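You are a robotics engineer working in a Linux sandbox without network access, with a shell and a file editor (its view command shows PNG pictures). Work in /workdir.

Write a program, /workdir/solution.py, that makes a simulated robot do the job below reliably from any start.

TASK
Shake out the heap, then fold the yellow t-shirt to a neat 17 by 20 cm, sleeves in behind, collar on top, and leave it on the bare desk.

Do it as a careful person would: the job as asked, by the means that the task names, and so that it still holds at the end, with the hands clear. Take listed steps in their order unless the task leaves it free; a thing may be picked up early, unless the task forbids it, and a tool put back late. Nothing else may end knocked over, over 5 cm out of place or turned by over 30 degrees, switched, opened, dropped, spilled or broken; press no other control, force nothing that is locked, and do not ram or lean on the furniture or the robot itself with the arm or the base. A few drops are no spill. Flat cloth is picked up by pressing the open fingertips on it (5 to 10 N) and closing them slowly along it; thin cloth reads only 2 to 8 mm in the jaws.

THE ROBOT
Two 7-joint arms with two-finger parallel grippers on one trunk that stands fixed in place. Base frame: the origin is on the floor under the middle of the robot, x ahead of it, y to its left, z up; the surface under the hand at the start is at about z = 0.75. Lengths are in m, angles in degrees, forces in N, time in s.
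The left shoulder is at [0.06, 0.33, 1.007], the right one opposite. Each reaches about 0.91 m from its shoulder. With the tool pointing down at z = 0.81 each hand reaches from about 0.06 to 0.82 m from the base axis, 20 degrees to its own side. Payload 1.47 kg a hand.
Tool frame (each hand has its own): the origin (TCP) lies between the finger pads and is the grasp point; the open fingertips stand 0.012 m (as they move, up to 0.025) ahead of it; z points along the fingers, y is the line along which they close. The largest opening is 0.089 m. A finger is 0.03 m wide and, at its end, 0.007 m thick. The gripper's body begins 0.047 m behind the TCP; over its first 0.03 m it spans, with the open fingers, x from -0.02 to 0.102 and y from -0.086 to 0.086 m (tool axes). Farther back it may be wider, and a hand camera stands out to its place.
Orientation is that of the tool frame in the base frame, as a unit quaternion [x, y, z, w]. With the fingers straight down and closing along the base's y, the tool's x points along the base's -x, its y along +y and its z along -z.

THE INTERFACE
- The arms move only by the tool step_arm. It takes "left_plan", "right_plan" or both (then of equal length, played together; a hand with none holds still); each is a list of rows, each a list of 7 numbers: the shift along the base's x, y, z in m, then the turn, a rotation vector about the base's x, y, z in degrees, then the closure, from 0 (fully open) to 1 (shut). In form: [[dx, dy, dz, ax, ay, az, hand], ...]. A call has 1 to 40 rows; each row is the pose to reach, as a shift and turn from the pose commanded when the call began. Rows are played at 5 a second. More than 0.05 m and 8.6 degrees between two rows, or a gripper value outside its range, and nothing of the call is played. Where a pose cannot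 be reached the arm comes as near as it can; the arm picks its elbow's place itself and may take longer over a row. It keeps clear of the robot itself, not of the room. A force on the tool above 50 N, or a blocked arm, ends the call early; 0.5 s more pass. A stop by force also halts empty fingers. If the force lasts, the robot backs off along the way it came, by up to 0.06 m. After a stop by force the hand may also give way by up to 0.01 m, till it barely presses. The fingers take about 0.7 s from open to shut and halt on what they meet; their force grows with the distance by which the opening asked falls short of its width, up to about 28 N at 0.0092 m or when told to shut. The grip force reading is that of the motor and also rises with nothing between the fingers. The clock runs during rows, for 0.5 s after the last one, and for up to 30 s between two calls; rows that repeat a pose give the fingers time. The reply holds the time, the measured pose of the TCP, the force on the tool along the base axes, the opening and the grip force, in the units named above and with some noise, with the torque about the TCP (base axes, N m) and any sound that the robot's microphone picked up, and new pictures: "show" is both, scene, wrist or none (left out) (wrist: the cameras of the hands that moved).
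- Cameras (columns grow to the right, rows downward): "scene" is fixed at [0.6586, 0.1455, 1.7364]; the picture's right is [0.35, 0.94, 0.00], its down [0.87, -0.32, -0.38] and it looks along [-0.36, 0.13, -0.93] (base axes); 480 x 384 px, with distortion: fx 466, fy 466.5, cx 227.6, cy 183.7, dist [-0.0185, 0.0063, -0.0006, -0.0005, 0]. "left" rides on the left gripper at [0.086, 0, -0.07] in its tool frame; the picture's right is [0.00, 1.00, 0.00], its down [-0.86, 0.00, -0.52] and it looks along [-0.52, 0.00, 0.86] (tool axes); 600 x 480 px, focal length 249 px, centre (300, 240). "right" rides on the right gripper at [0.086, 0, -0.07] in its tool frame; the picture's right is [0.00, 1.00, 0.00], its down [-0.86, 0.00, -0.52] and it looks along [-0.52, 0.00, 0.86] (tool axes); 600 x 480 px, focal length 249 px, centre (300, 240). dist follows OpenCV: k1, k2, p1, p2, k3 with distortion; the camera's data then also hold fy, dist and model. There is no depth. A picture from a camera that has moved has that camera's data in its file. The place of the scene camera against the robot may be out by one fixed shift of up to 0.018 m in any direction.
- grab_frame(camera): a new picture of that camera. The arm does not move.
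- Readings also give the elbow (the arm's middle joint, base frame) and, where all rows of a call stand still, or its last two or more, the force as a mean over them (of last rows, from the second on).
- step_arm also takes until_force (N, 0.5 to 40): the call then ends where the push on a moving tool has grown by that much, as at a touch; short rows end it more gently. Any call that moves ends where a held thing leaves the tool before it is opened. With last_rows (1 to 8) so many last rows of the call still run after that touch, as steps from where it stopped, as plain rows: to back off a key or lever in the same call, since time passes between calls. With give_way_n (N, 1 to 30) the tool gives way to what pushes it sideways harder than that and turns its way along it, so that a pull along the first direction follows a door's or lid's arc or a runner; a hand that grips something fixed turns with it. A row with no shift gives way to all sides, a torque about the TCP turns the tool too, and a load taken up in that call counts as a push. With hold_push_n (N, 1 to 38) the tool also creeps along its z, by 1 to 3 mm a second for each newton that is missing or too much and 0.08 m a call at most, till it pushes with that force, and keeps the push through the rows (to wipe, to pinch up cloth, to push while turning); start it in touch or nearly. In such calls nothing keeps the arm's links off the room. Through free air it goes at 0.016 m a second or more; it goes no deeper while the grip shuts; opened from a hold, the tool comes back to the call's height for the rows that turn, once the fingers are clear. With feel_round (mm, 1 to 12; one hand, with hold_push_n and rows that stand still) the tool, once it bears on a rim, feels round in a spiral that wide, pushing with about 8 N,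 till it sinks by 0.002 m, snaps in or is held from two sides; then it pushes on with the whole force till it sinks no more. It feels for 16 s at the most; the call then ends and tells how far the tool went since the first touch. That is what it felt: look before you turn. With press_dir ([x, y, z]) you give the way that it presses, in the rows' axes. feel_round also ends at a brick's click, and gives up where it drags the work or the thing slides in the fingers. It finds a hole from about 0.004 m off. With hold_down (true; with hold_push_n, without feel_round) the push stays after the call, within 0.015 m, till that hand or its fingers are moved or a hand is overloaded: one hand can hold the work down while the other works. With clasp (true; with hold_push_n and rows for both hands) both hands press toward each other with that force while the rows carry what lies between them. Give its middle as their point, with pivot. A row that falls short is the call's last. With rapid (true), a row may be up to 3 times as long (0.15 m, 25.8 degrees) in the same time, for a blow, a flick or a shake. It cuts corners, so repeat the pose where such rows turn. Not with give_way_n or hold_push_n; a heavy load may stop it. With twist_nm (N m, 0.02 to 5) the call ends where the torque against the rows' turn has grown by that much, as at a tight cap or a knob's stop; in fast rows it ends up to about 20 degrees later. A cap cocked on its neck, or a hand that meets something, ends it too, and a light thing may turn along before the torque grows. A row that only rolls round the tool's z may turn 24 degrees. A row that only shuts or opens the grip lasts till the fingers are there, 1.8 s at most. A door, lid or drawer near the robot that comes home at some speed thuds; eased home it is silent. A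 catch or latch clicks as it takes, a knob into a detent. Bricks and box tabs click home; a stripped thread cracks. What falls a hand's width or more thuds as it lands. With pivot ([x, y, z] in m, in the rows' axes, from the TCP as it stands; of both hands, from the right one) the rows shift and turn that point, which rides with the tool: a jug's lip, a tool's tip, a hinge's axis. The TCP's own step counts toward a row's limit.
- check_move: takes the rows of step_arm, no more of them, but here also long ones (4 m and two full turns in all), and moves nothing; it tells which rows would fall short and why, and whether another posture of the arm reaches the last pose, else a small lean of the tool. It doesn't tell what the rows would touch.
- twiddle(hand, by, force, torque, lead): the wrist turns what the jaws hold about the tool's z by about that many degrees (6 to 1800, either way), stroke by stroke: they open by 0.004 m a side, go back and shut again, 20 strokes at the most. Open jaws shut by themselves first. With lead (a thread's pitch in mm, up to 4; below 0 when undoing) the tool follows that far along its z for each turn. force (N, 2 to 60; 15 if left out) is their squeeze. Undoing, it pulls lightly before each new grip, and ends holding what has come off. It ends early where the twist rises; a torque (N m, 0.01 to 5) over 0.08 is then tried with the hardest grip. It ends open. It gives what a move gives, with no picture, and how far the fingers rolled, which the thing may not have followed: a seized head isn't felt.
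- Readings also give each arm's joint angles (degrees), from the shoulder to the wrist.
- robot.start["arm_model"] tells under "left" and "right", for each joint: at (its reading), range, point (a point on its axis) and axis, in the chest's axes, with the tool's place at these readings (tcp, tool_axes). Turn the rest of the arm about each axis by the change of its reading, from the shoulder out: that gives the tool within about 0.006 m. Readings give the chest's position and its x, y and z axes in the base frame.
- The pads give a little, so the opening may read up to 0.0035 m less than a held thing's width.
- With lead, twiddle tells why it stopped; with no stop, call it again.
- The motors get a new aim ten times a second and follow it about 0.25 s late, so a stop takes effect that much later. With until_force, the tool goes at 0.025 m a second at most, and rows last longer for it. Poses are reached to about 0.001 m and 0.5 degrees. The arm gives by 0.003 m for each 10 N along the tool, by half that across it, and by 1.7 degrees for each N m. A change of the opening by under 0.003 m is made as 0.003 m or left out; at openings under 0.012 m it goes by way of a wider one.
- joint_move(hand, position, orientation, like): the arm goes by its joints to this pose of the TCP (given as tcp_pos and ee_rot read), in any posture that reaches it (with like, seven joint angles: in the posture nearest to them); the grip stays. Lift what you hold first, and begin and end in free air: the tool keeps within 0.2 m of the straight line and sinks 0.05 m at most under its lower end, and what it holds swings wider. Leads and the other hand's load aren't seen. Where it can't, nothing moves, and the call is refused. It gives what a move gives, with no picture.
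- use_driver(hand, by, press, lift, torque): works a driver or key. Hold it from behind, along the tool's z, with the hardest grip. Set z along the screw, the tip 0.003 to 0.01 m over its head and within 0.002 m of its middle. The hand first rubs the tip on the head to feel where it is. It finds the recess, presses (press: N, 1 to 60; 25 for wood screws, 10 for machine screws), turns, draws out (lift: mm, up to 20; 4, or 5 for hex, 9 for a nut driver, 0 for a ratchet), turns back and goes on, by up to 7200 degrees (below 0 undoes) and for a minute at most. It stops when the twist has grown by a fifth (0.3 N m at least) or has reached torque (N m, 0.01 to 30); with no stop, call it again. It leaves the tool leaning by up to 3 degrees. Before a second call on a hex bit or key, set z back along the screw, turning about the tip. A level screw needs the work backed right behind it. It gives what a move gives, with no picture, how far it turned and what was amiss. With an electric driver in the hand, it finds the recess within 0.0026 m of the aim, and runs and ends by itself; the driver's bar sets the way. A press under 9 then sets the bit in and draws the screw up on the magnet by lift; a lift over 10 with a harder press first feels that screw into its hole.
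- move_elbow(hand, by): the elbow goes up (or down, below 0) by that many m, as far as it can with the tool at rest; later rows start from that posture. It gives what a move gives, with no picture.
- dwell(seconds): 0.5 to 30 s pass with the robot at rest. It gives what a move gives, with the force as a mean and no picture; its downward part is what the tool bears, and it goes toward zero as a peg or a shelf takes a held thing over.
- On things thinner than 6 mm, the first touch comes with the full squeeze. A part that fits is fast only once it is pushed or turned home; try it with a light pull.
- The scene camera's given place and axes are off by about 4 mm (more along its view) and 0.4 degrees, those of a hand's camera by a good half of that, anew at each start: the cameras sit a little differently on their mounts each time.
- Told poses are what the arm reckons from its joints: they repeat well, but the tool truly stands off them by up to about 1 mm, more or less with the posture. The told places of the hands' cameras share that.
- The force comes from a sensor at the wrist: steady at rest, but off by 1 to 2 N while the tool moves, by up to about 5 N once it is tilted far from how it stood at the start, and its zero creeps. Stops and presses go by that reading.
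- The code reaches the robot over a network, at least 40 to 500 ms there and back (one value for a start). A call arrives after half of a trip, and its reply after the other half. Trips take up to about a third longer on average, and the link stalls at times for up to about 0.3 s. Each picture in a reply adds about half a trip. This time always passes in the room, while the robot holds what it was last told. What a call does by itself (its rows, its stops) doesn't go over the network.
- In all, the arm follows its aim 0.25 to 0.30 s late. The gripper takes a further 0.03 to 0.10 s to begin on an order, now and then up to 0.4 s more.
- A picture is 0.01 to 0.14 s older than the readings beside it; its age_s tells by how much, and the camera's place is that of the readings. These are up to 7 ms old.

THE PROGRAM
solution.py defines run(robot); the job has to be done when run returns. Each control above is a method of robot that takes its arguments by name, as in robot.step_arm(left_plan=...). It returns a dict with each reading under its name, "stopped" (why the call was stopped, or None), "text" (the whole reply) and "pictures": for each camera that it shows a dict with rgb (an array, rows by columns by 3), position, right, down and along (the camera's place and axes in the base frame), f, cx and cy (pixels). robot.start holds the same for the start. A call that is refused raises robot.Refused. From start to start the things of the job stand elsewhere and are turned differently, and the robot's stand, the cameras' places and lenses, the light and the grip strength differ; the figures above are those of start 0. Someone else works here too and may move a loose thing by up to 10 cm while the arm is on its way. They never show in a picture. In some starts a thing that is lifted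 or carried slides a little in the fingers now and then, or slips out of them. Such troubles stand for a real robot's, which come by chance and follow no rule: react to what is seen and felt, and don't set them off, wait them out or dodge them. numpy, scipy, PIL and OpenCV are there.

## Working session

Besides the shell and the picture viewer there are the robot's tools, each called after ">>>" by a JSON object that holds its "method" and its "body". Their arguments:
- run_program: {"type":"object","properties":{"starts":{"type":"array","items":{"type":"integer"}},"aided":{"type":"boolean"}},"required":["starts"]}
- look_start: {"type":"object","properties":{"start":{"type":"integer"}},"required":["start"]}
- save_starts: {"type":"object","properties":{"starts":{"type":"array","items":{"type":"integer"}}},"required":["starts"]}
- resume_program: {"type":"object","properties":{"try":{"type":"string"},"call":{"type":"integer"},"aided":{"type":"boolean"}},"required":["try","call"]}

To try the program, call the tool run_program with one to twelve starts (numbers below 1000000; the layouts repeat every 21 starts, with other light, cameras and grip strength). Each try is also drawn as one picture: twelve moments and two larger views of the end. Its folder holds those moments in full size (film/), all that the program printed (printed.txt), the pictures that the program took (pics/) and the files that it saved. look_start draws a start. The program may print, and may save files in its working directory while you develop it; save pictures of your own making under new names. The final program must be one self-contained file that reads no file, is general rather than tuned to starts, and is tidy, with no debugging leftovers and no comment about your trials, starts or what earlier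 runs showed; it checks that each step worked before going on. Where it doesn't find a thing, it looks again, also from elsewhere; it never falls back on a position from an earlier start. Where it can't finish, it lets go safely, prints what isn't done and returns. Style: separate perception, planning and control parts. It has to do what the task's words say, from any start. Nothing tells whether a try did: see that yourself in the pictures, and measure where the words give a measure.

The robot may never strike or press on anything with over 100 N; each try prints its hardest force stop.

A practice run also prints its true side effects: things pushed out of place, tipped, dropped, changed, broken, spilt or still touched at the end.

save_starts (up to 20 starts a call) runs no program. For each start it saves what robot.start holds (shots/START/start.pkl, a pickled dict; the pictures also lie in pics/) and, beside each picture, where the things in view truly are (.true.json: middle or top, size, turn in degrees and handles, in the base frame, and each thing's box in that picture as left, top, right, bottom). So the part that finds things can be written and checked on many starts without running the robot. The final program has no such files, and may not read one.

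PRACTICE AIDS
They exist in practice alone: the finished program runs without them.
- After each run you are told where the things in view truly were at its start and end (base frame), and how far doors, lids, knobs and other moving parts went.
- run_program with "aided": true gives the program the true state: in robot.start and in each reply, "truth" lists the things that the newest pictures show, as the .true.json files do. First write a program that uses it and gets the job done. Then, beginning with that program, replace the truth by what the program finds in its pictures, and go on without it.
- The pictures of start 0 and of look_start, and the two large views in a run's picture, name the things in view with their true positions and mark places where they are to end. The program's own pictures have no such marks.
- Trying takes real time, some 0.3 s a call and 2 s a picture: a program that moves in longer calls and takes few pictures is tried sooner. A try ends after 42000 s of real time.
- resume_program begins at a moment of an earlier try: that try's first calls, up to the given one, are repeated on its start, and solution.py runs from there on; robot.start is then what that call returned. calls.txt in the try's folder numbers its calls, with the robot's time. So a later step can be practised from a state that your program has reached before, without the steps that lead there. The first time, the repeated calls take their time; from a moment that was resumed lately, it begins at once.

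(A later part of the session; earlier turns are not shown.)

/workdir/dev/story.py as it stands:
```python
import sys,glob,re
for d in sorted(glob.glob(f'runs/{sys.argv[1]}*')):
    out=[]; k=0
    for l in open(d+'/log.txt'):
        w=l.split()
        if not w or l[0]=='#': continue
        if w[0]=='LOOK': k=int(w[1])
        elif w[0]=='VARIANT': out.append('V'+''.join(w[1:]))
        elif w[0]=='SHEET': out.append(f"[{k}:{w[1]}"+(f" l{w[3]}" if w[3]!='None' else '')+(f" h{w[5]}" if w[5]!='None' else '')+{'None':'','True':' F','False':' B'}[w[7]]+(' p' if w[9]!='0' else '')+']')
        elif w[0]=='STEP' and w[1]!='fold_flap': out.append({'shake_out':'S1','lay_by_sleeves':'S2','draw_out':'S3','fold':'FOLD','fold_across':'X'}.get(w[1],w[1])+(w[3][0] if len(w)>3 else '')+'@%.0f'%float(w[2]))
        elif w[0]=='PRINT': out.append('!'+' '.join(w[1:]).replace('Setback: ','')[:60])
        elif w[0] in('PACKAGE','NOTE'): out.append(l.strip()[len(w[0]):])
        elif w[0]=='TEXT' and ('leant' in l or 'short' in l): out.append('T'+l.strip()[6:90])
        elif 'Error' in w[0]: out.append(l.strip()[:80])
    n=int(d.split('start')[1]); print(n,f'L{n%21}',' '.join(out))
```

>>> {"method": "run_program", "body": {"starts": [630,632,634,635,637,638,640,641,643,644,646,649], "aided": true}}

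```text
start 630: the program ran to its end; ended at 262 s after 144 calls; force stops 0; side effects: none; picture: runs/027_start630/film.png
truly, at the start (base frame, m): bare desk top [0.515, 0.094, 0.75], turned -90.0 degrees; yellow t-shirt middle [0.451, 0.559, 0.784], its own corners (two of the hem, then the upper outer ends) [[0.359, 0.514, 0.753], [0.451, 0.523, 0.751], [0.529, 0.497, 0.754], [0.404, 0.649, 0.751]], the middle of its top edge [0.539, 0.612, 0.761], 23% lying open; white box middle [0.712, -0.15, 0.825], turned -93.0 degrees; thick USB cable middle [0.82, 0.066, 0.759]
truly, at the end (base frame, m): bare desk top [0.515, 0.094, 0.75], turned -90.0 degrees; yellow t-shirt middle [0.531, 0.324, 0.765], its own corners (two of the hem, then the upper outer ends) [[0.621, 0.318, 0.77], [0.619, 0.308, 0.76], [0.547, 0.366, 0.759], [0.528, 0.292, 0.763]], the middle of its top edge [0.614, 0.311, 0.774], 23% lying open; blue towel middle [0.437, -0.412, 0.771], its own corners [[0.443, -0.367, 0.753], [0.511, -0.479, 0.753], [0.442, -0.53, 0.758], [0.334, -0.327, 0.754]], 29% lying open
Folded to 15.4 by 18.2 cm.
Done: the shirt lies folded on the desk.

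start 632: the program ran to its end; ended at 329 s after 135 calls; force stops 0; side effects: none; picture: runs/027_start632/film.png
truly, at the start (base frame, m): bare desk top [0.515, -0.106, 0.75], turned -90.0 degrees; yellow t-shirt middle [0.391, 0.417, 0.784], its own corners (two of the hem, then the upper outer ends) [[0.294, 0.384, 0.753], [0.386, 0.382, 0.751], [0.46, 0.346, 0.754], [0.356, 0.512, 0.751]], the middle of its top edge [0.485, 0.459, 0.761], 23% lying open; white box middle [0.712, -0.35, 0.825], turned -93.0 degrees
truly, at the end (base frame, m): bare desk top [0.515, -0.106, 0.75], turned -90.0 degrees; yellow t-shirt middle [0.47, 0.069, 0.753], its own corners (two of the hem, then the upper outer ends) [[0.667, 0.212, 0.752], [0.666, -0.069, 0.762], [0.373, -0.148, 0.752], [0.367, 0.287, 0.754]], the middle of its top edge [0.301, 0.064, 0.752], 95% lying open; blue towel middle [0.437, -0.612, 0.771], its own corners [[0.443, -0.567, 0.753], [0.511, -0.679, 0.753], [0.442, -0.73, 0.758], [0.334, -0.527, 0.754]], 29% lying open
time up

start 634: the program ran to its end; ended at 267 s after 140 calls; force stops 0; side effects: none; picture: runs/027_start634/film.png
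truly, at the start (base frame, m): bare desk top [0.665, -0.156, 0.75], turned -90.0 degrees; yellow t-shirt middle [0.593, 0.358, 0.784], its own corners (two of the hem, then the upper outer ends) [[0.495, 0.33, 0.753], [0.587, 0.323, 0.751], [0.659, 0.283, 0.754], [0.563, 0.455, 0.751]], the middle of its top edge [0.689, 0.395, 0.761], 23% lying open
truly, at the end (base frame, m): bare desk top [0.665, -0.156, 0.75], turned -90.0 degrees; yellow t-shirt middle [0.64, 0.068, 0.765], its own corners (two of the hem, then the upper outer ends) [[0.735, 0.088, 0.765], [0.723, 0.05, 0.766], [0.653, 0.119, 0.76], [0.664, 0.031, 0.765]], the middle of its top edge [0.712, 0.073, 0.782], 25% lying open
Folded to 16.3 by 19.1 cm.
Done: the shirt lies folded on the desk.

start 635: the program ran to its end; ended at 292 s after 149 calls; force stops 0; side effects: none; picture: runs/027_start635/film.png
truly, at the start (base frame, m): bare desk top [0.465, 0.244, 0.75], turned -90.0 degrees; yellow t-shirt middle [0.404, 0.718, 0.784], its own corners (two of the hem, then the upper outer ends) [[0.315, 0.667, 0.753], [0.406, 0.683, 0.751], [0.485, 0.661, 0.754], [0.352, 0.805, 0.751]], the middle of its top edge [0.488, 0.777, 0.761], 23% lying open; white box middle [0.662, 0.0, 0.825], turned -93.0 degrees; thick USB cable middle [0.77, 0.216, 0.759]; blue towel middle [0.387, -0.262, 0.771], its own corners [[0.393, -0.217, 0.753], [0.461, -0.329, 0.753], [0.392, -0.38, 0.758], [0.284, -0.177, 0.754]], 29% lying open
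truly, at the end (base frame, m): bare desk top [0.465, 0.244, 0.75], turned -90.0 degrees; yellow t-shirt middle [0.483, 0.465, 0.762], its own corners (two of the hem, then the upper outer ends) [[0.58, 0.503, 0.759], [0.569, 0.418, 0.765], [0.503, 0.504, 0.759], [0.504, 0.437, 0.762]], the middle of its top edge [0.562, 0.459, 0.756], 27% lying open; blue towel middle [0.387, -0.262, 0.771], its own corners [[0.393, -0.217, 0.753], [0.461, -0.329, 0.753], [0.392, -0.38, 0.758], [0.284, -0.177, 0.754]], 29% lying open
Folded to 17.8 by 18.8 cm.
Done: the shirt lies folded on the desk.

start 637: the program ran to its end; ended at 328 s after 146 calls; force stops 0; side effects: none; picture: runs/027_start637/film.png
truly, at the start (base frame, m): bare desk top [0.615, 0.094, 0.75], turned -90.0 degrees; yellow t-shirt middle [0.559, 0.542, 0.784], its own corners (two of the hem, then the upper outer ends) [[0.473, 0.488, 0.753], [0.563, 0.507, 0.751], [0.643, 0.489, 0.754], [0.503, 0.626, 0.751]], the middle of its top edge [0.641, 0.604, 0.761], 23% lying open
truly, at the end (base frame, m): bare desk top [0.615, 0.094, 0.75], turned -90.0 degrees; yellow t-shirt middle [0.557, 0.295, 0.755], its own corners (two of the hem, then the upper outer ends) [[0.751, 0.446, 0.754], [0.747, 0.154, 0.761], [0.456, 0.079, 0.759], [0.468, 0.476, 0.751]], the middle of its top edge [0.407, 0.288, 0.752], 89% lying open; blue towel middle [0.537, -0.412, 0.771], its own corners [[0.543, -0.367, 0.753], [0.611, -0.479, 0.753], [0.542, -0.53, 0.758], [0.434, -0.327, 0.754]], 29% lying open
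time up

start 638: the program ran to its end; ended at 309 s after 134 calls; force stops 0; side effects: none; picture: runs/027_start638/film.png
truly, at the start (base frame, m): bare desk top [0.415, 0.194, 0.75], turned -90.0 degrees; yellow t-shirt middle [0.302, 0.694, 0.784], its own corners (two of the hem, then the upper outer ends) [[0.204, 0.666, 0.753], [0.296, 0.659, 0.751], [0.368, 0.62, 0.754], [0.272, 0.791, 0.751]], the middle of its top edge [0.398, 0.731, 0.761], 23% lying open; white box middle [0.612, -0.05, 0.825], turned -93.0 degrees; thick USB cable middle [0.72, 0.166, 0.759]; camera base middle [0.784, 0.056, 0.76], turned -128.0 degrees; battery charger plug middle [0.789, 0.149, 0.755], turned 100.0 degrees; thick USB cable USB-A plug middle [0.836, 0.11, 0.784], turned -45.0 degrees
truly, at the end (base frame, m): bare desk top [0.415, 0.194, 0.75], turned -90.0 degrees; yellow t-shirt middle [0.326, 0.345, 0.756], its own corners (two of the hem, then the upper outer ends) [[0.491, 0.512, 0.76], [0.515, 0.227, 0.752], [0.271, 0.137, 0.754], [0.252, 0.546, 0.751]], the middle of its top edge [0.302, 0.323, 0.752], 75% lying open; blue towel middle [0.337, -0.312, 0.771], its own corners [[0.343, -0.267, 0.753], [0.411, -0.379, 0.753], [0.342, -0.43, 0.758], [0.234, -0.227, 0.754]], 29% lying open
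time up

start 640: the program ran to its end; ended at 346 s after 162 calls; force stops 0; side effects: none; picture: runs/027_start640/film.png
truly, at the start (base frame, m): bare desk top [0.715, -0.106, 0.75], turned -90.0 degrees; yellow t-shirt middle [0.648, 0.309, 0.784], its own corners (two of the hem, then the upper outer ends) [[0.547, 0.292, 0.753], [0.638, 0.275, 0.751], [0.705, 0.228, 0.754], [0.628, 0.409, 0.751]], the middle of its top edge [0.747, 0.336, 0.761], 23% lying open
truly, at the end (base frame, m): bare desk top [0.715, -0.106, 0.75], turned -90.0 degrees; yellow t-shirt middle [0.837, 0.114, 0.765], its own corners (two of the hem, then the upper outer ends) [[0.945, 0.085, 0.763], [0.895, 0.029, 0.764], [0.863, 0.13, 0.76], [0.829, 0.101, 0.766]], the middle of its top edge [0.897, 0.067, 0.755], 25% lying open
Folded to 16.8 by 18.9 cm.
Not done: the collar does not lie flat on top.

start 641: the program ran to its end; ended at 316 s after 145 calls; force stops 0; side effects: none; picture: runs/027_start641/film.png
truly, at the start (base frame, m): bare desk top [0.515, 0.294, 0.75], turned -90.0 degrees; yellow t-shirt middle [0.434, 0.712, 0.784], its own corners (two of the hem, then the upper outer ends) [[0.35, 0.654, 0.753], [0.439, 0.677, 0.751], [0.52, 0.663, 0.754], [0.374, 0.794, 0.751]], the middle of its top edge [0.513, 0.778, 0.761], 23% lying open; white box middle [0.713, 0.05, 0.825], turned -93.0 degrees; blue towel middle [0.437, -0.212, 0.771], its own corners [[0.443, -0.167, 0.753], [0.511, -0.279, 0.753], [0.442, -0.33, 0.758], [0.334, -0.127, 0.754]], 29% lying open
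truly, at the end (base frame, m): bare desk top [0.515, 0.294, 0.75], turned -90.0 degrees; yellow t-shirt middle [0.647, 0.434, 0.765], its own corners (two of the hem, then the upper outer ends) [[0.747, 0.402, 0.765], [0.709, 0.359, 0.771], [0.621, 0.401, 0.758], [0.659, 0.414, 0.762]], the middle of its top edge [0.712, 0.397, 0.77], 25% lying open; blue towel middle [0.437, -0.212, 0.771], its own corners [[0.443, -0.167, 0.753], [0.511, -0.279, 0.753], [0.442, -0.33, 0.758], [0.334, -0.127, 0.754]], 29% lying open
Folded to 17.3 by 19.3 cm.
Not done: the folded shirt is not a neat 17 by 20 cm.

start 643: the program ran to its end; ended at 313 s after 131 calls; force stops 0; side effects: none; picture: runs/027_start643/film.png
truly, at the start (base frame, m): bare desk top [0.565, 0.144, 0.75], turned -90.0 degrees; yellow t-shirt middle [0.518, 0.594, 0.784], its own corners (two of the hem, then the upper outer ends) [[0.417, 0.602, 0.753], [0.5, 0.563, 0.751], [0.554, 0.501, 0.754], [0.524, 0.695, 0.751]], the middle of its top edge [0.621, 0.594, 0.761], 23% lying open
truly, at the end (base frame, m): bare desk top [0.565, 0.144, 0.75], turned -90.0 degrees; yellow t-shirt middle [0.518, 0.343, 0.755], its own corners (two of the hem, then the upper outer ends) [[0.709, 0.467, 0.761], [0.713, 0.213, 0.752], [0.412, 0.126, 0.756], [0.436, 0.52, 0.751]], the middle of its top edge [0.348, 0.349, 0.752], 91% lying open; blue towel middle [0.487, -0.362, 0.771], its own corners [[0.493, -0.317, 0.753], [0.561, -0.429, 0.753], [0.492, -0.48, 0.758], [0.384, -0.277, 0.754]], 29% lying open
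time up

start 644: the program ran to its end; ended at 259 s after 136 calls; force stops 0; side effects: none; picture: runs/027_start644/film.png
truly, at the start (base frame, m): bare desk top [0.515, -0.006, 0.75], turned -90.0 degrees; yellow t-shirt middle [0.468, 0.454, 0.784], its own corners (two of the hem, then the upper outer ends) [[0.377, 0.409, 0.753], [0.468, 0.418, 0.751], [0.546, 0.392, 0.754], [0.421, 0.544, 0.751]], the middle of its top edge [0.556, 0.508, 0.761], 23% lying open; white box middle [0.712, -0.25, 0.825], turned -93.0 degrees; thick USB cable middle [0.82, -0.034, 0.759]
truly, at the end (base frame, m): bare desk top [0.515, -0.006, 0.75], turned -90.0 degrees; yellow t-shirt middle [0.711, 0.287, 0.756], its own corners (two of the hem, then the upper outer ends) [[0.764, 0.265, 0.696], [0.771, 0.212, 0.744], [0.681, 0.256, 0.765], [0.746, 0.262, 0.753]], the middle of its top edge [0.767, 0.232, 0.738], 23% lying open; blue towel middle [0.437, -0.512, 0.771], its own corners [[0.443, -0.467, 0.753], [0.511, -0.579, 0.753], [0.442, -0.63, 0.758], [0.334, -0.427, 0.754]], 29% lying open
Folded to 17.8 by 17.7 cm.
Not done: the folded shirt is not a neat 17 by 20 cm.

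start 646: the program ran to its end; ended at 375 s after 155 calls; force stops 0; side effects: none; picture: runs/027_start646/film.png
truly, at the start (base frame, m): bare desk top [0.565, -0.056, 0.75], turned -90.0 degrees; yellow t-shirt middle [0.508, 0.388, 0.784], its own corners (two of the hem, then the upper outer ends) [[0.409, 0.363, 0.753], [0.501, 0.353, 0.751], [0.571, 0.311, 0.754], [0.481, 0.486, 0.751]], the middle of its top edge [0.605, 0.422, 0.761], 23% lying open
truly, at the end (base frame, m): bare desk top [0.565, -0.056, 0.75], turned -90.0 degrees; yellow t-shirt middle [0.461, 0.135, 0.755], its own corners (two of the hem, then the upper outer ends) [[0.412, 0.348, 0.766], [0.566, 0.166, 0.764], [0.401, -0.099, 0.753], [0.616, 0.251, 0.751]], the middle of its top edge [0.539, 0.024, 0.752], 59% lying open; blue towel middle [0.487, -0.562, 0.771], its own corners [[0.493, -0.517, 0.753], [0.561, -0.629, 0.753], [0.492, -0.68, 0.758], [0.384, -0.477, 0.754]], 29% lying open
time up

start 649: the program ran to its end; ended at 287 s after 133 calls; force stops 0; side effects: none; picture: runs/027_start649/film.png
truly, at the start (base frame, m): bare desk top [0.665, -0.156, 0.75], turned -90.0 degrees; yellow t-shirt middle [0.629, 0.359, 0.784], its own corners (two of the hem, then the upper outer ends) [[0.53, 0.337, 0.753], [0.621, 0.325, 0.751], [0.69, 0.281, 0.754], [0.605, 0.458, 0.751]], the middle of its top edge [0.728, 0.39, 0.761], 23% lying open
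truly, at the end (base frame, m): bare desk top [0.665, -0.156, 0.75], turned -90.0 degrees; yellow t-shirt middle [0.661, -0.063, 0.763], its own corners (two of the hem, then the upper outer ends) [[0.755, -0.016, 0.769], [0.76, -0.084, 0.763], [0.674, -0.05, 0.755], [0.679, -0.109, 0.764]], the middle of its top edge [0.738, -0.066, 0.76], 27% lying open; thick USB cable middle [0.971, -0.185, 0.759]; battery charger plug middle [1.039, -0.201, 0.755], turned 100.0 degrees; white box middle [0.893, -0.414, 0.825], turned -101.0 degrees; battery charger cord middle [1.071, -0.148, 0.761]
Not done: the shirt is not folded.
```

```bash
cd /workdir; python3 dev/story.py 027 | sed 's/ edges [-0-9/ ]*//; s/!Folded[^!]*//; s/ V27//; s/array//' | cut -c1-400
```

```text
630 L0 [4:a25 p] S1l@18 [6:a84 l5.8 F p] S2@72 [7:a93 l5.4 h1.6 B] S3@104 [8:a118 l4.6 h5.0] FOLD@133 X@218  drawn (([-5.,  6.]), -4, 3.9) draw 0.12  leng=0.182 widt=0.154 full=0.894 coll=1.000 !Done: the shirt lies folded on the desk.
632 L2 [4:a25 p] S1l@23 [6:a80 l4.5 B] S1r@93 T'right hand out of reach, approached as far as the arm can: row 15 (row 15: the arm  !a pose was out of reach [7:a80 l4.6] S2@113 [8:a90 l10.4 h1.7 F p] S1l@154 [10:a89 l5.8 h1.6] S3@224 [11:a104 l6.0 h4.0] S3@256 [12:a104 l5.6 h3.0] S2@287 [13:a117 l5.8 h1.5 B]
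634 L4 [4:a23 p] S1l@17 [6:a86 l4.7 F p] S2@72 [7:a90 l5.8 h2.8] S3@102 [8:a118 l5.3 h4.8 B] FOLD@134 X@234  drawn (([-2., 10.]), -10, 8.3) draw 0.15  leng=0.191 widt=0.163 full=0.893 coll=1.000 !Done: the shirt lies folded on the desk.
635 L5 [4:a25 p] S1l@20 !a hand holds no cloth [5:a23 p] S1l@38 [7:a81 l3.8 F p] S2@96 [8:a95 l4.5 h1.5 B] S3@133 [9:a114 l7.5 h2.0] FOLD@170 X@237  drawn (([-9., 11.]), -5, 2.0) draw 0.17  leng=0.188 widt=0.178 full=0.876 coll=1.000 !Done: the shirt lies folded on the desk.
637 L7 [4:a26 p] S1l@18 [7:a83 l3.7 h1.4 F] S1l@120 [9:a85 l4.3 F p] S2@185 [10:a93 h3.7] S3@224 [11:a109 l7.4 h1.9] S3@256 [12:a109 h1.9] S2@289 [13:a109 h1.6]
638 L8 [4:a26 p] S1l@22 [6:a92 l5.0 B] S1r@90 T'right hand out of reach, approached as far as the arm can: row 1 (row 1: the arm is [8:a75 l2.9 F] S2@163 [9:a87 l6.1 h1.2 B] S3@202 [10:a94 h1.9] S3@235 [11:a94 h3.0] S2@265 [12:a93 l3.8 h2.0]
640 L10 [4:a25 p] S1l@21 [6:a85 l5.0 B] S1l@90 [8:a107 h0.6] S3@155 [9:a120 l5.1 h1.7 B] FOLD@188 X@272  drawn (([-6.,  3.]), -2, 3.1) draw 0.19  leng=0.189 widt=0.168 full=0.879 coll=0.000 !Not done: the collar does not lie flat on top.
641 L11 [4:a26 p] S1l@21 [6:a82 l4.9 F p] S2@89 [7:a96 l6.5 h1.1 B] S3@129 T'right hand out of reach, approached as far as the arm can: row 2 (row 2: the arm is [8:a113 l8.0 h4.2] FOLD@169 X@240  drawn (([-5., 29.]), -5, 3.1) draw 0.19  leng=0.193 widt=0.173 full=0.790 coll=0.000 !Not done: the folded shirt is not a neat 17 by 20 cm.
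643 L13 [4:a24 p] S1l@22 [6:a85 l6.9 B] S1l@89 [8:a96 p] S1l@162 [10:a83 l3.3 F p] S2@228 T'right hand out of reach, approached as far as the arm can: row 2 (row 2: the arm is [11:a94 l7.9 h1.5 B] S3@276 [12:a117 l5.4 h2.7]
644 L14 [4:a26 p] S1l@17 [6:a80 l5.0 F p] S2@73 [7:a88 l5.5 h1.5 B] S3@106 [8:a115 l5.5 h2.6] FOLD@133 X@205  drawn (([4., 8.]), -4, 1.7) draw 0.09  leng=0.177 widt=0.178 full=0.647 coll=0.000 !Not done: the folded shirt is not a neat 17 by 20 cm.
646 L16 [4:a25 p] S1l@20 [6:a82 l5.8 F p] S2@85 [7:a88 l6.2 h1.3 B] S3@122 [8:a115 l5.0 h3.3] S2@155 [9:a114 l5.4 h1.3] S3@196 [10:a110 l5.9 h3.4] S2@227 [11:a109 l6.0 h1.6] S3@267 [12:a108 l6.0 h4.4] S1l@300 [14:a71 l3.6 F]
649 L19 [4:a24 p] S1l@21 [6:a79 l6.6 F p] S2@81 [7:a89 l9.3 h1.7 B] S3@119 [8:a119 l5.4 h3.3] FOLD@148 X@241  drawn (([-15.,   6.]), 0, 2.8) draw 0.14 T'left hand out of reach, approached as far as the arm can: row 1 (row 1: the arm is  !a pose was out of reach T'left hand out of reach, approached as far as the arm can: row 2 (row 2: the arm is  T'left hand out of reach, approached as far as the a
```

```bash
cd /workdir; ls; ls src dev runs | head -150; wc -l src/*.py
```

```text
dev
pics
runs
shots
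solution.py
src
start0
dev:
__pycache__
build.sh
c1.py
c2.py
devhook.py
ed.py
exp10.py
exp11.py
exp13.py
exp14.py
exp15.py
exp16.py
exp9.py
fake.py
fin.py
folds.py
frows.py
grid.py
kin.py
lib0.py
looks.py
m1.png
m2.png
mont.py
rope.py
rows.py
seg.py
seq.py
story.py
sum8.py
t_desk.py
t_elbow.py
t_elbow2.py
t_fake.py
t_fit.py
t_flap.py
t_half.py
t_heap.py
t_hem.py
t_model.py
t_neck.py
t_pack.py
t_plan.py
t_s.py
t_see.py
t_seg.py
tm.py
tr.py
variants.py
vis0.py
wrap.py
x1.py
x2.py

runs:
003_start1
004_start1
004_start15
004_start16
004_start18
005_start106
005_start127
005_start22
005_start43
005_start64
005_start85
006_start22
007_start22
008_start211
008_start232
008_start253
008_start274
008_start295
008_start316
008_start337
008_start358
008_start379
008_start400
008_start421
008_start442
009_start0
009_start10
009_start11
009_start13
009_start14
009_start15
009_start17
009_start20
009_start3
009_start5
009_start7
009_start8
010_start253
010_start276
010_start299
010_start323
010_start346
010_start368
010_start393
010_start399
010_start434
010_start448
010_start480
010_start500
011_start22
012_start22
013_start480
014_start480
015_start480
016_start480
017_start480
018_start525
018_start528
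018_start530
018_start536
018_start547
018_start550
018_start553
018_start554
018_start573
018_start577
018_start584
018_start585
019_start536
020_start536
021_start536
022_start536
023_start536
024_start536
025_start536
026_start588
026_start591
026_start595
026_start598
026_start601
026_start605
026_start610
026_start614
026_start617
026_start620
026_start623
026_start627
027_start630
027_start632
027_start634
027_start635
027_start637
027_start638
   46 src/a_head.py
  261 src/b_fit.py
  209 src/b_see.py
  348 src/c_plan.py
  129 src/d_ctl.py
  386 src/e_job.py
 1379 total
```

```bash
cd /workdir; cat src/a_head.py src/e_job.py
```

```text
"""Shake out a heaped t-shirt and fold it on the desk, sleeves behind, collar on top."""
import contextlib
from collections import namedtuple

import cv2
import numpy as np
from scipy import ndimage, optimize
from scipy.spatial.transform import Rotation

HANDS = ('left', 'right')
SIDE = {'left': 1, 'right': -1}
DESK_Z = 0.75
UP = np.array([0.0, 0.0, 1.0])


class Setback(Exception):
    """A step did not work; the job goes on from a new look at the desk."""


class Lost(Exception):
    """Something that the job needs is nowhere to be seen."""


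def unit(v):
    v = np.asarray(v, float)
    return v / (np.linalg.norm(v) + 1e-12)


def heading(v):
    return float(np.degrees(np.arctan2(v[1], v[0])))


def direction(degrees):
    return np.array([np.cos(np.radians(degrees)), np.sin(np.radians(degrees))])


def left_of(v):
    return np.array([-v[1], v[0]])


def above(xy, height):
    return np.array([xy[0], xy[1], DESK_Z + height])


def other(hand):
    return 'right' if hand == 'left' else 'left'


class Handler:
    """What the hands do with cloth: look, pinch, shake, stretch, turn over, slide, let go."""

    def __init__(self, hands, plan):
        self.hands, self.plan = hands, plan

    def park_left(self):
        """The left arm is drawn back by its joints, which keeps its elbow turned away from the wall."""
        here, park = self.hands.pose('left'), self.plan.park('left')
        if np.linalg.norm(here.tip - park.tip) > 0.02:
            if here.height < 0.22:
                self.hands.move(self.rise(['left'], 0.24 - here.height))
            self.hands.straighten('left', park, 12)

    def travel(self, goals, grip=None, clear=()):
        """Takes free hands to their goals over everything that is on the desk, and parks the hands in clear."""
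        if 'left' in clear:
            self.park_left()
        goals = {**{hand: self.plan.park(hand) for hand in clear}, **goals}
        lift, approach = {}, dict(goals)
        for hand, goal in goals.items():
            here = self.hands.pose(hand)
            if np.linalg.norm((here.tip - goal.tip)[:2]) < 0.03:
                continue
            room = self.plan.desk.clearance(np.linspace(here.tip, goal.tip, 12))
            height = 0.09 if room.min() > min(0.13, room[0], room[-1]) - 0.01 else THINGS_HEIGHT + 0.02
            for pose, stage in ((here, lift), (goal, approach)):
                if pose.height < height - 0.02:
                    stage[hand] = self.plan.pose(hand, above(pose.tip, height), pose.yaw, pose.tilt)
        self.hands.move(*([lift] if lift else []), approach, goals, grip=grip, stride=0.048)

    def view(self, hand, xy, height, clear=(), thickness=0.003):
        pose = self.plan.look(hand, xy, height)
        self.travel({hand: pose}, OPEN, clear)
        for arm in (hand, *clear):
            self.hands.keep_upright(arm)
        return find_cloth(TopView(self.hands.picture(hand), thickness), self.plan.desk.surround)

    def look(self, xy, height=0.4, thickness=0.003):
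        """The whole shirt as seen from over it; it is sought along the desk if it is not near xy."""
        desk = self.plan.desk
        elsewhere = [np.array([(desk.near + desk.far) / 2, desk.left - back]) for back in (0.5, 0.2, 0.8)]
        for _ in range(5):
            cloth = self.view('left', xy, height, ['right'], thickness)
            if cloth is not None and (cloth.whole or np.linalg.norm(cloth.centre - xy) < 0.04 < height - 0.35):
                return cloth
            if cloth is None and not elsewhere:
                break
            xy, height = elsewhere.pop(0) if cloth is None else cloth.centre, 0.42
        raise Lost('the shirt is not to be seen on the desk')

    def check_hold(self, hands):
        if not all(self.hands.holds(hand) for hand in hands):
            raise Setback('a hand holds no cloth')

    def pinch(self, poses, inward, opening=0.035, clear=()):
        """Presses the open fingertips on the cloth and closes them along it; one that gets none tries farther in."""
        wide, narrow = closure(opening), closure(0.013)
        for _ in range(3):
            self.travel({hand: pose.shifted(0.025 * UP) for hand, pose in poses.items()}, wide, clear)
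            for hand, pose in poses.items():
                if not self.hands.move({hand: pose.shifted(-0.01 * UP)}, until_force=3, stride=0.014):
                    raise Setback('the fingers felt no desk')
            self.hands.step({hand: [[0] * 6 + [grip] for grip in ((wide + narrow) / 2, narrow)] for hand in poses},
                            hold_push_n=7)
            self.hands.step({hand: [[0, 0, rise, 0, 0, 0, SHUT] for rise in (0.004, 0.005)] for hand in poses})
            poses = {hand: pose.shifted(np.r_[0.007 * unit(inward - pose.tip[:2]), 0])
                     for hand, pose in poses.items() if not self.hands.holds(hand)}
            if not poses:
                return
            clear = ()
        raise Setback('the fingers got no hold of the cloth')

    def rise(self, hands, by, shift=(0, 0)):
        poses = {hand: self.hands.pose(hand) for hand in hands}
        return {hand: self.plan.pose(hand, p.tip + (*shift, by), p.yaw, p.tilt) for hand, p in poses.items()}

    def let_go(self, hands, opening=0.03, sweep=None):
        self.hands.move({hand: self.hands.pose(hand) for hand in hands}, grip=closure(opening))
        if sweep is not None:
            with contextlib.suppress(Setback):
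                self.hands.move(self.rise(hands, 0.003, sweep), stride=0.02)
        self.hands.move(self.rise(hands, 0.07), stride=0.035)

    def shake(self, hands, ahead=0.0):
        jerk, rest = [ahead, 0, -0.1, 0, 0, 0, SHUT], [0] * 6 + [SHUT]
        self.hands.step({hand: [jerk, rest, jerk] + 4 * [rest] for hand in hands}, rapid=True)
        self.check_hold(hands)

    def stretch(self, lie, along, height, span, limit):
        """Moves the hands apart till the cloth between them pulls; gives their distance."""
        poses = self.plan.pair(lie, along, height, span + 0.04)

        def pull_at(distance, rows):
            tips = self.plan.pair(lie, along, height, distance)
            self.hands.move(*rows * [{hand: poses[hand]._replace(tip=tips[hand].tip) for hand in HANDS}])
            self.check_hold(HANDS)
            return (self.hands.force('left') - self.hands.force('right'))[:2] @ lie.across / 2
        slack = pull_at(span, 3)
        while span < limit:
            span += 0.012
            if pull_at(span, 2) - slack > 0.9:
                break
        return span

    def lay(self, track):
        self.hands.move(*3 * track[:1])
        self.hands.move(*track[1:], stride=0.045)
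        self.let_go(HANDS)

    def lay_over(self, track, sweep):
        """Carries a held edge along a track and strokes it on a little while letting go."""
        hands = list(track[0])
        with contextlib.suppress(Setback):
            self.hands.move(*track, stride=0.03)
        self.let_go(hands, 0.022, sweep * unit((track[-1][hands[0]].tip - track[0][hands[0]].tip)[:2]))

    def stroke(self, track):
        self.travel(track[0], OPEN)
        self.hands.move(*track[1:], stride=0.02)

    def slide(self, xy, shift):
        """Moves the whole shirt along the desk under the left hand's fingertips."""
        pose = self.plan.touching('left', xy + shift)['left'].shifted((*-shift, 0))
        self.travel({'left': pose.shifted(0.035 * UP)}, closure(0.03))
        self.hands.move({'left': pose.shifted(-0.01 * UP)}, until_force=1.5, stride=0.014)
        self.hands.move({'left': self.hands.pose('left').shifted((*shift, 0))}, stride=0.015,
                        hold_push_n=3, press_dir=[0, 0, -1])
        self.hands.move(self.rise(['left'], 0.08))

    def put_down(self):
        """Frees the hands; cloth that hangs in them is first taken over the desk and lowered."""
        holding = [hand for hand in HANDS if self.hands.holds(hand)]
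        poses = [self.hands.pose(hand) for hand in holding]
        if any(pose.height > 0.06 or self.plan.desk.inset(pose.tip) < 0 for pose in poses):
            middle = self.plan.sheet_end.spread((-0.12, 0))
            apart = np.linalg.norm(poses[0].tip - poses[-1].tip) / 2
            for height in (max(0.3, poses[0].height), 0.1):
                tips = {hand: above(middle + (0, SIDE[hand] * apart), height) for hand in holding}
                goals = self.plan.both(tips) if len(tips) > 1 else {
                    holding[0]: self.plan.pose(holding[0], tips[holding[0]]),
                    other(holding[0]): self.plan.park(other(holding[0]))}
                with contextlib.suppress(*self.hands.troubles):
                    self.hands.move(goals)
        self.hands.step({hand: [[0] * 6 + [min(self.hands.grip[hand], closure(0.04))]] for hand in HANDS})
        self.hands.raise_straight(0.2)


# ---------------------------------------------------------------- the job

WIDTH, LENGTH, TOLERANCE = 0.17, 0.20, 0.02
MOST_STEPS, MOST_FOLDINGS = 30, 3


def survey(hands):
    """Looks along the desk with the left hand's camera till the shirt and the desk's edges are found."""
    hands.raise_straight(0.36)
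    y = min(hands.pose('left').tip[1], 0.4) - 0.04
    hands.straighten('right', Pose(np.array([0.35, -0.36, 1.1]), 0, 10))
    hands.straighten('left', Pose(np.array([0.42, y, 1.2]), 0, 20))
    views = [TopView(hands.picture('left'))]
    cloth, reach = find_cloth(views[0]), Reach(y + 0.15)
    for x, aside in ((0.55, -0.2), (0.68, -0.1), (0.4, -0.1), (0.55, -0.4)):
        if cloth is None:
            hands.move({'left': reach.look('left', np.array([x, y + aside]), 0.44)})
            views.append(TopView(hands.picture('left')))
            cloth = find_cloth(views[-1])
    if cloth is None:
        raise Lost('the shirt is not to be seen')
    reach = Reach(max(reach.wall, cloth.centre[1] + 0.1))
    for count, shift in enumerate(((0.05, -0.5), (0.05, -0.2), (-0.05, -0.1), (0.17, -0.1))):
        with contextlib.suppress(Setback):
            hands.move({'left': reach.look('left', cloth.centre + shift, 0.44)}, stride=0.048)
        views.append(TopView(hands.picture('left')))
        edges = find_edges(views, cloth) if count else [None]
        if None not in edges:
            return Desk(views, cloth, *edges), cloth
    raise Lost("the desk's edges are not to be seen")


class Job:
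    """Looks at the shirt and takes the step that its state calls for, till it is folded."""

    def __init__(self, robot):
        self.hands = Hands(robot)
        desk, cloth = survey(self.hands)
        self.plan = Planner(desk)
        self.handler = Handler(self.hands, self.plan)
        self.place = cloth.centre
        self.tried, self.steps, self.foldings = [], [], 0
        self.sided = False      # whether the last holds were chosen so as to lay the shirt on its front

    def run(self):
        """Gives what is amiss at the end, or None."""
        fault = 'the shirt is not spread out'
        for _ in range(MOST_STEPS):
            if not fault or self.foldings == MOST_FOLDINGS:
                break
            try:
                step, *arguments = self.choose(Sheet(self.handler.look(self.place), not self.sided))
                self.steps = [step] if step == self.shake_out else self.steps + [step]
                fault = step(*arguments)
            except self.hands.troubles as trouble:
                print('Setback:', trouble)
                fault = 'the shirt is not folded'
                self.handler.put_down()
        return fault

    def choose(self, sheet):
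        """The next step and its arguments; no way of spreading the shirt is tried more than twice running."""
        cloth, lie, hem = sheet.cloth, sheet.lie, sheet.hem
        self.place = cloth.centre
        self.sided = sheet.front_up is not None
        if self.steps and hem and hem.along @ self.plan.spot.along > 0.8 and not sheet.hem_front_up():
            if sheet.lies_open() and self.plan.suits(hem):
                return self.fold, cloth, hem
            tries = 2 if sheet.sleeves_out() else 1
            if self.steps[-tries:] != tries * [self.draw_out] and self.plan.margin(self.plan.hem_holds(hem)) > -0.022:
                return self.draw_out, cloth, hem
            lie = lie or hem
        if self.steps and lie and self.steps.count(self.lay_by_sleeves) < 3:
            sleeves = {side: cloth.just_inside(lie.place(SLEEVE_HOLD * (1, side))) for side in (-1, 1)}
            is_front_up = unit(sleeves[1] - sleeves[-1])[1] > 0 if sheet.front_up is None else sheet.front_up
            holds = {hand: sleeves[side_for(hand, is_front_up)] for hand in HANDS}
            if (unit(holds['left'] - holds['right'])[1] > 0.3
                    and self.plan.margin(self.plan.touching_both(holds)) > -0.022):
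                return self.lay_by_sleeves, holds
        return self.shake_out, *self.plan.first_hold(self.corners(sheet), self.tried)

    @staticmethod
    def corners(sheet):
        """(hand, place, cost) for picking the shirt up; cheap are those that will lay it on its front."""
        cloth, lie = sheet.cloth, sheet.lie
        choices = [(hand, xy, share) for hand in HANDS for xy, share in jutting_corners(cloth)]
        if lie is not None and sheet.front_up is not None:
            choices += [(hand, cloth.just_inside(lie.place((0.262, 0.21 * side_for(hand, sheet.front_up)))), -0.4)
                        for hand in HANDS]
        if sheet.hem:
            choices += [(hand, sheet.hem.spread((0.016, 0.13 * side_for(hand, sheet.hem_front_up()))), -0.45)
                        for hand in HANDS]
        return choices

    def shake_out(self, hand, xy):
        """Lifts and shakes the shirt by a corner, gives its far end to the other hand and lays it down stretched."""
        plan, handler, end = self.plan, self.handler, self.plan.sheet_end
        self.tried = self.tried[-2:] + [xy]
        handler.pinch(plan.touching(hand, xy), self.place, clear=[other(hand)])
        self.hands.move(handler.rise([hand], 0.3, (0, -0.04 * SIDE[hand])))
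        for turns_left in (2, 1, 0):
            middle, free = plan.trail_middle[hand], other(hand)
            if free == 'left':
                handler.park_left()
            self.hands.move({hand: plan.pose(hand, above(middle + (0, 0.05 * SIDE[hand]), 0.56), tilt=20),
                             free: plan.park(free)})
            handler.shake([hand])
            self.hands.move(*plan.trail(hand), stride=0.045)
            self.place = middle
            cloth = handler.view(free, middle - (0, 0.13 * SIDE[hand]), 0.33)
            handler.check_hold([hand])
            if cloth is None:
                raise Setback("the shirt's free end is not to be seen")
            held = self.hands.pose(hand).tip[:2]
            far_end = inside_of(cloth, cloth.outline[np.argmax(np.linalg.norm(cloth.outline - held, axis=1))])
            handler.pinch(plan.touching(free, far_end), held)
            span = max(0.2, np.linalg.norm(far_end - held) - 0.04)
            self.hands.move(handler.rise([free], 0.06), plan.pair(end, -0.12, 0.2, span))
            span = handler.stretch(end, -0.12, 0.42, span, 0.46)
            if span > 0.36 or not turns_left:
                break
            self.hands.move({hand: self.hands.pose(hand)}, grip=OPEN)
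            hand = free
        handler.shake(HANDS, 0.04)
        handler.lay(plan.laying(end, 0.26, span))
        self.place = end.spread((-0.12, 0))
        return 'the shirt is not spread out'

    def lay_by_sleeves(self, holds):
        """Shakes the shirt by both sleeves and lays it on its front, the hem away from the robot."""
        plan, handler, end = self.plan, self.handler, self.plan.sleeves_end
        handler.pinch(plan.touching_both(holds), self.place)
        self.hands.move(plan.both({hand: above(xy, 0.2) for hand, xy in holds.items()}))
        span = min(np.linalg.norm(holds['left'] - holds['right']), 2 * SLEEVE_HOLD[1]) - 0.04
        span = handler.stretch(end, -0.1, 0.48, max(0.22, span), 2 * SLEEVE_HOLD[1] + 0.04)
        handler.shake(HANDS, 0.04)
        handler.lay(plan.laying(end, SLEEVE_HOLD[0], span))
        self.place = end.spread((-0.13, 0))
        return 'the shirt is not spread out'

    def draw_out(self, cloth, hem):
        """Opens the collar and the sleeves by lifting the hem, and draws the shirt out flat."""
        plan, handler = self.plan, self.handler
        handler.pinch(plan.hem_holds(hem), hem.middle, 0.03)
        self.hands.move(handler.rise(HANDS, 0.04), *plan.tipping(hem, topmost(cloth, hem, 0)))
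        handler.check_hold(HANDS)
        self.hands.move(*plan.drawing_out(plan.spot))
        handler.let_go(HANDS)
        self.place = plan.spot.middle
        return 'the shirt is not folded'

    def fold(self, cloth, lie):
        self.foldings += 1
        return self.finish(self.fold_across(*self.fold_sides(cloth, lie)))

    def fold_sides(self, cloth, lie):
        """Turns the sleeves and then the lower sides in over the back, till all four stay there."""
        for _ in range(9):
            flaps = ((side, flap(cloth, lie, side)) for flap in (sleeve_fold, hem_fold) for side in (-1, 1))
            side, way = next(((side, way) for side, way in flaps if way), (None, None))
            if way is None:
                return cloth, centred(cloth, lie)
            cloth, lie = self.fold_flap(cloth, lie, side, *way)
        raise Setback('a side of the shirt does not stay folded')

    def fold_flap(self, cloth, lie, side, start, end):
        _, hand, yaw = self.plan.side_fold(lie, side, start, end)
        start, end = (lie.spread(np.multiply(own, (1, side))) for own in (start, end))
        pose = self.plan.touching(hand, start, yaw)[hand]
        tips = arc(pose.tip + 0.006 * UP, pose.tip[:2] + end - start, pose.height + 0.016)
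        try:
            self.handler.pinch({hand: pose}, end, 0.03, [other(hand)])
            self.handler.lay_over(self.plan.carry(hand, tips, yaw, pose.tilt), 0.015)
        except Setback as trouble:
            print('Setback:', trouble)
            self.handler.let_go([hand])
        after = self.handler.look(lie.middle, 0.32)
        return after, follow(cloth, lie, after, lambda _, across: side * across < 0, lie)

    def fold_across(self, cloth, lie):
        """Turns the collar half over onto the hem half, with both hands."""
        plan, handler = self.plan, self.handler
        lack = 0.042 - plan.desk.inset(lie.spread(shoulders(cloth, lie))).min()
        if lack > 0.01:
            handler.slide(lie.spread((0.1, 0)), -lack * lie.along)
            cloth = handler.look(lie.middle - lack * lie.along, 0.32)
            lie = centred(cloth, lie)
        holds = shoulders(cloth, lie)
        poses = plan.at_shoulders(lie, holds)
        apart = {hand: np.r_[-0.05 * SIDE[hand] * lie.across, 0.11] for hand in HANDS}
        handler.travel({hand: pose.shifted(apart[hand]) for hand, pose in poses.items()})
        handler.pinch(poses, lie.middle, COLLAR_OPENING)
        holds[:, 0] -= COLLAR_OPENING / 2
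        drawn = plan.drawn(lie, holds)
        self.hands.move({hand: pose.shifted(0.015 * UP) for hand, pose in poses.items()},
                        *plan.collar_raising(drawn, holds), stride=0.03)
        handler.check_hold(HANDS)
        lie = hem_half(self.hands.picture('left'), cloth, lie, drawn)
        holds[:, 0] -= np.clip(drawn.own(lie.spread(holds * (0, 1)))[:, 0], -0.025, 0.025)
        handler.lay_over(plan.collar_laying(lie, holds), 0.045)
        self.hands.move({hand: self.hands.pose(hand).shifted(apart[hand]) for hand in HANDS})
        self.place = lie.spread((0.08, 0))
        return lie

    def finish(self, lie):
        """Looks at the folded shirt and strokes a curled collar flat; gives what is amiss, or None."""
        for strokes_left in (2, 1, 0):
            package = Package(self.handler.look(self.place, 0.3, 0.012), lie)
            if package.collar_on_top or not strokes_left:
                break
            self.handler.stroke(self.plan.stroking(package.lie))
        return self.fault_of(package)

    def fault_of(self, package):
        desk, outline = self.plan.desk, package.cloth.outline
        print(f'Folded to {100 * package.width:.1f} by {100 * package.length:.1f} cm.')
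        if max(abs(package.width - WIDTH), abs(package.length - LENGTH)) > TOLERANCE or package.fullness < 0.85:
            return 'the folded shirt is not a neat 17 by 20 cm'
        if not package.collar_on_top:
            return 'the collar does not lie flat on top'
        if desk.inset(outline).min() < 0 or desk.bareness(outline).min() < 0:
            return 'the folded shirt is not on the bare desk'
        return None


def run(robot):
    job = None
    try:
        job = Job(robot)
        fault = job.run()
    except (Lost, Setback, robot.Refused) as trouble:
        fault = str(trouble)
    if job is not None:
        with contextlib.suppress(*job.hands.troubles):
            job.handler.travel({}, OPEN, HANDS)
    print(f'Not done: {fault}.' if fault else 'Done: the shirt lies folded on the desk.')
```

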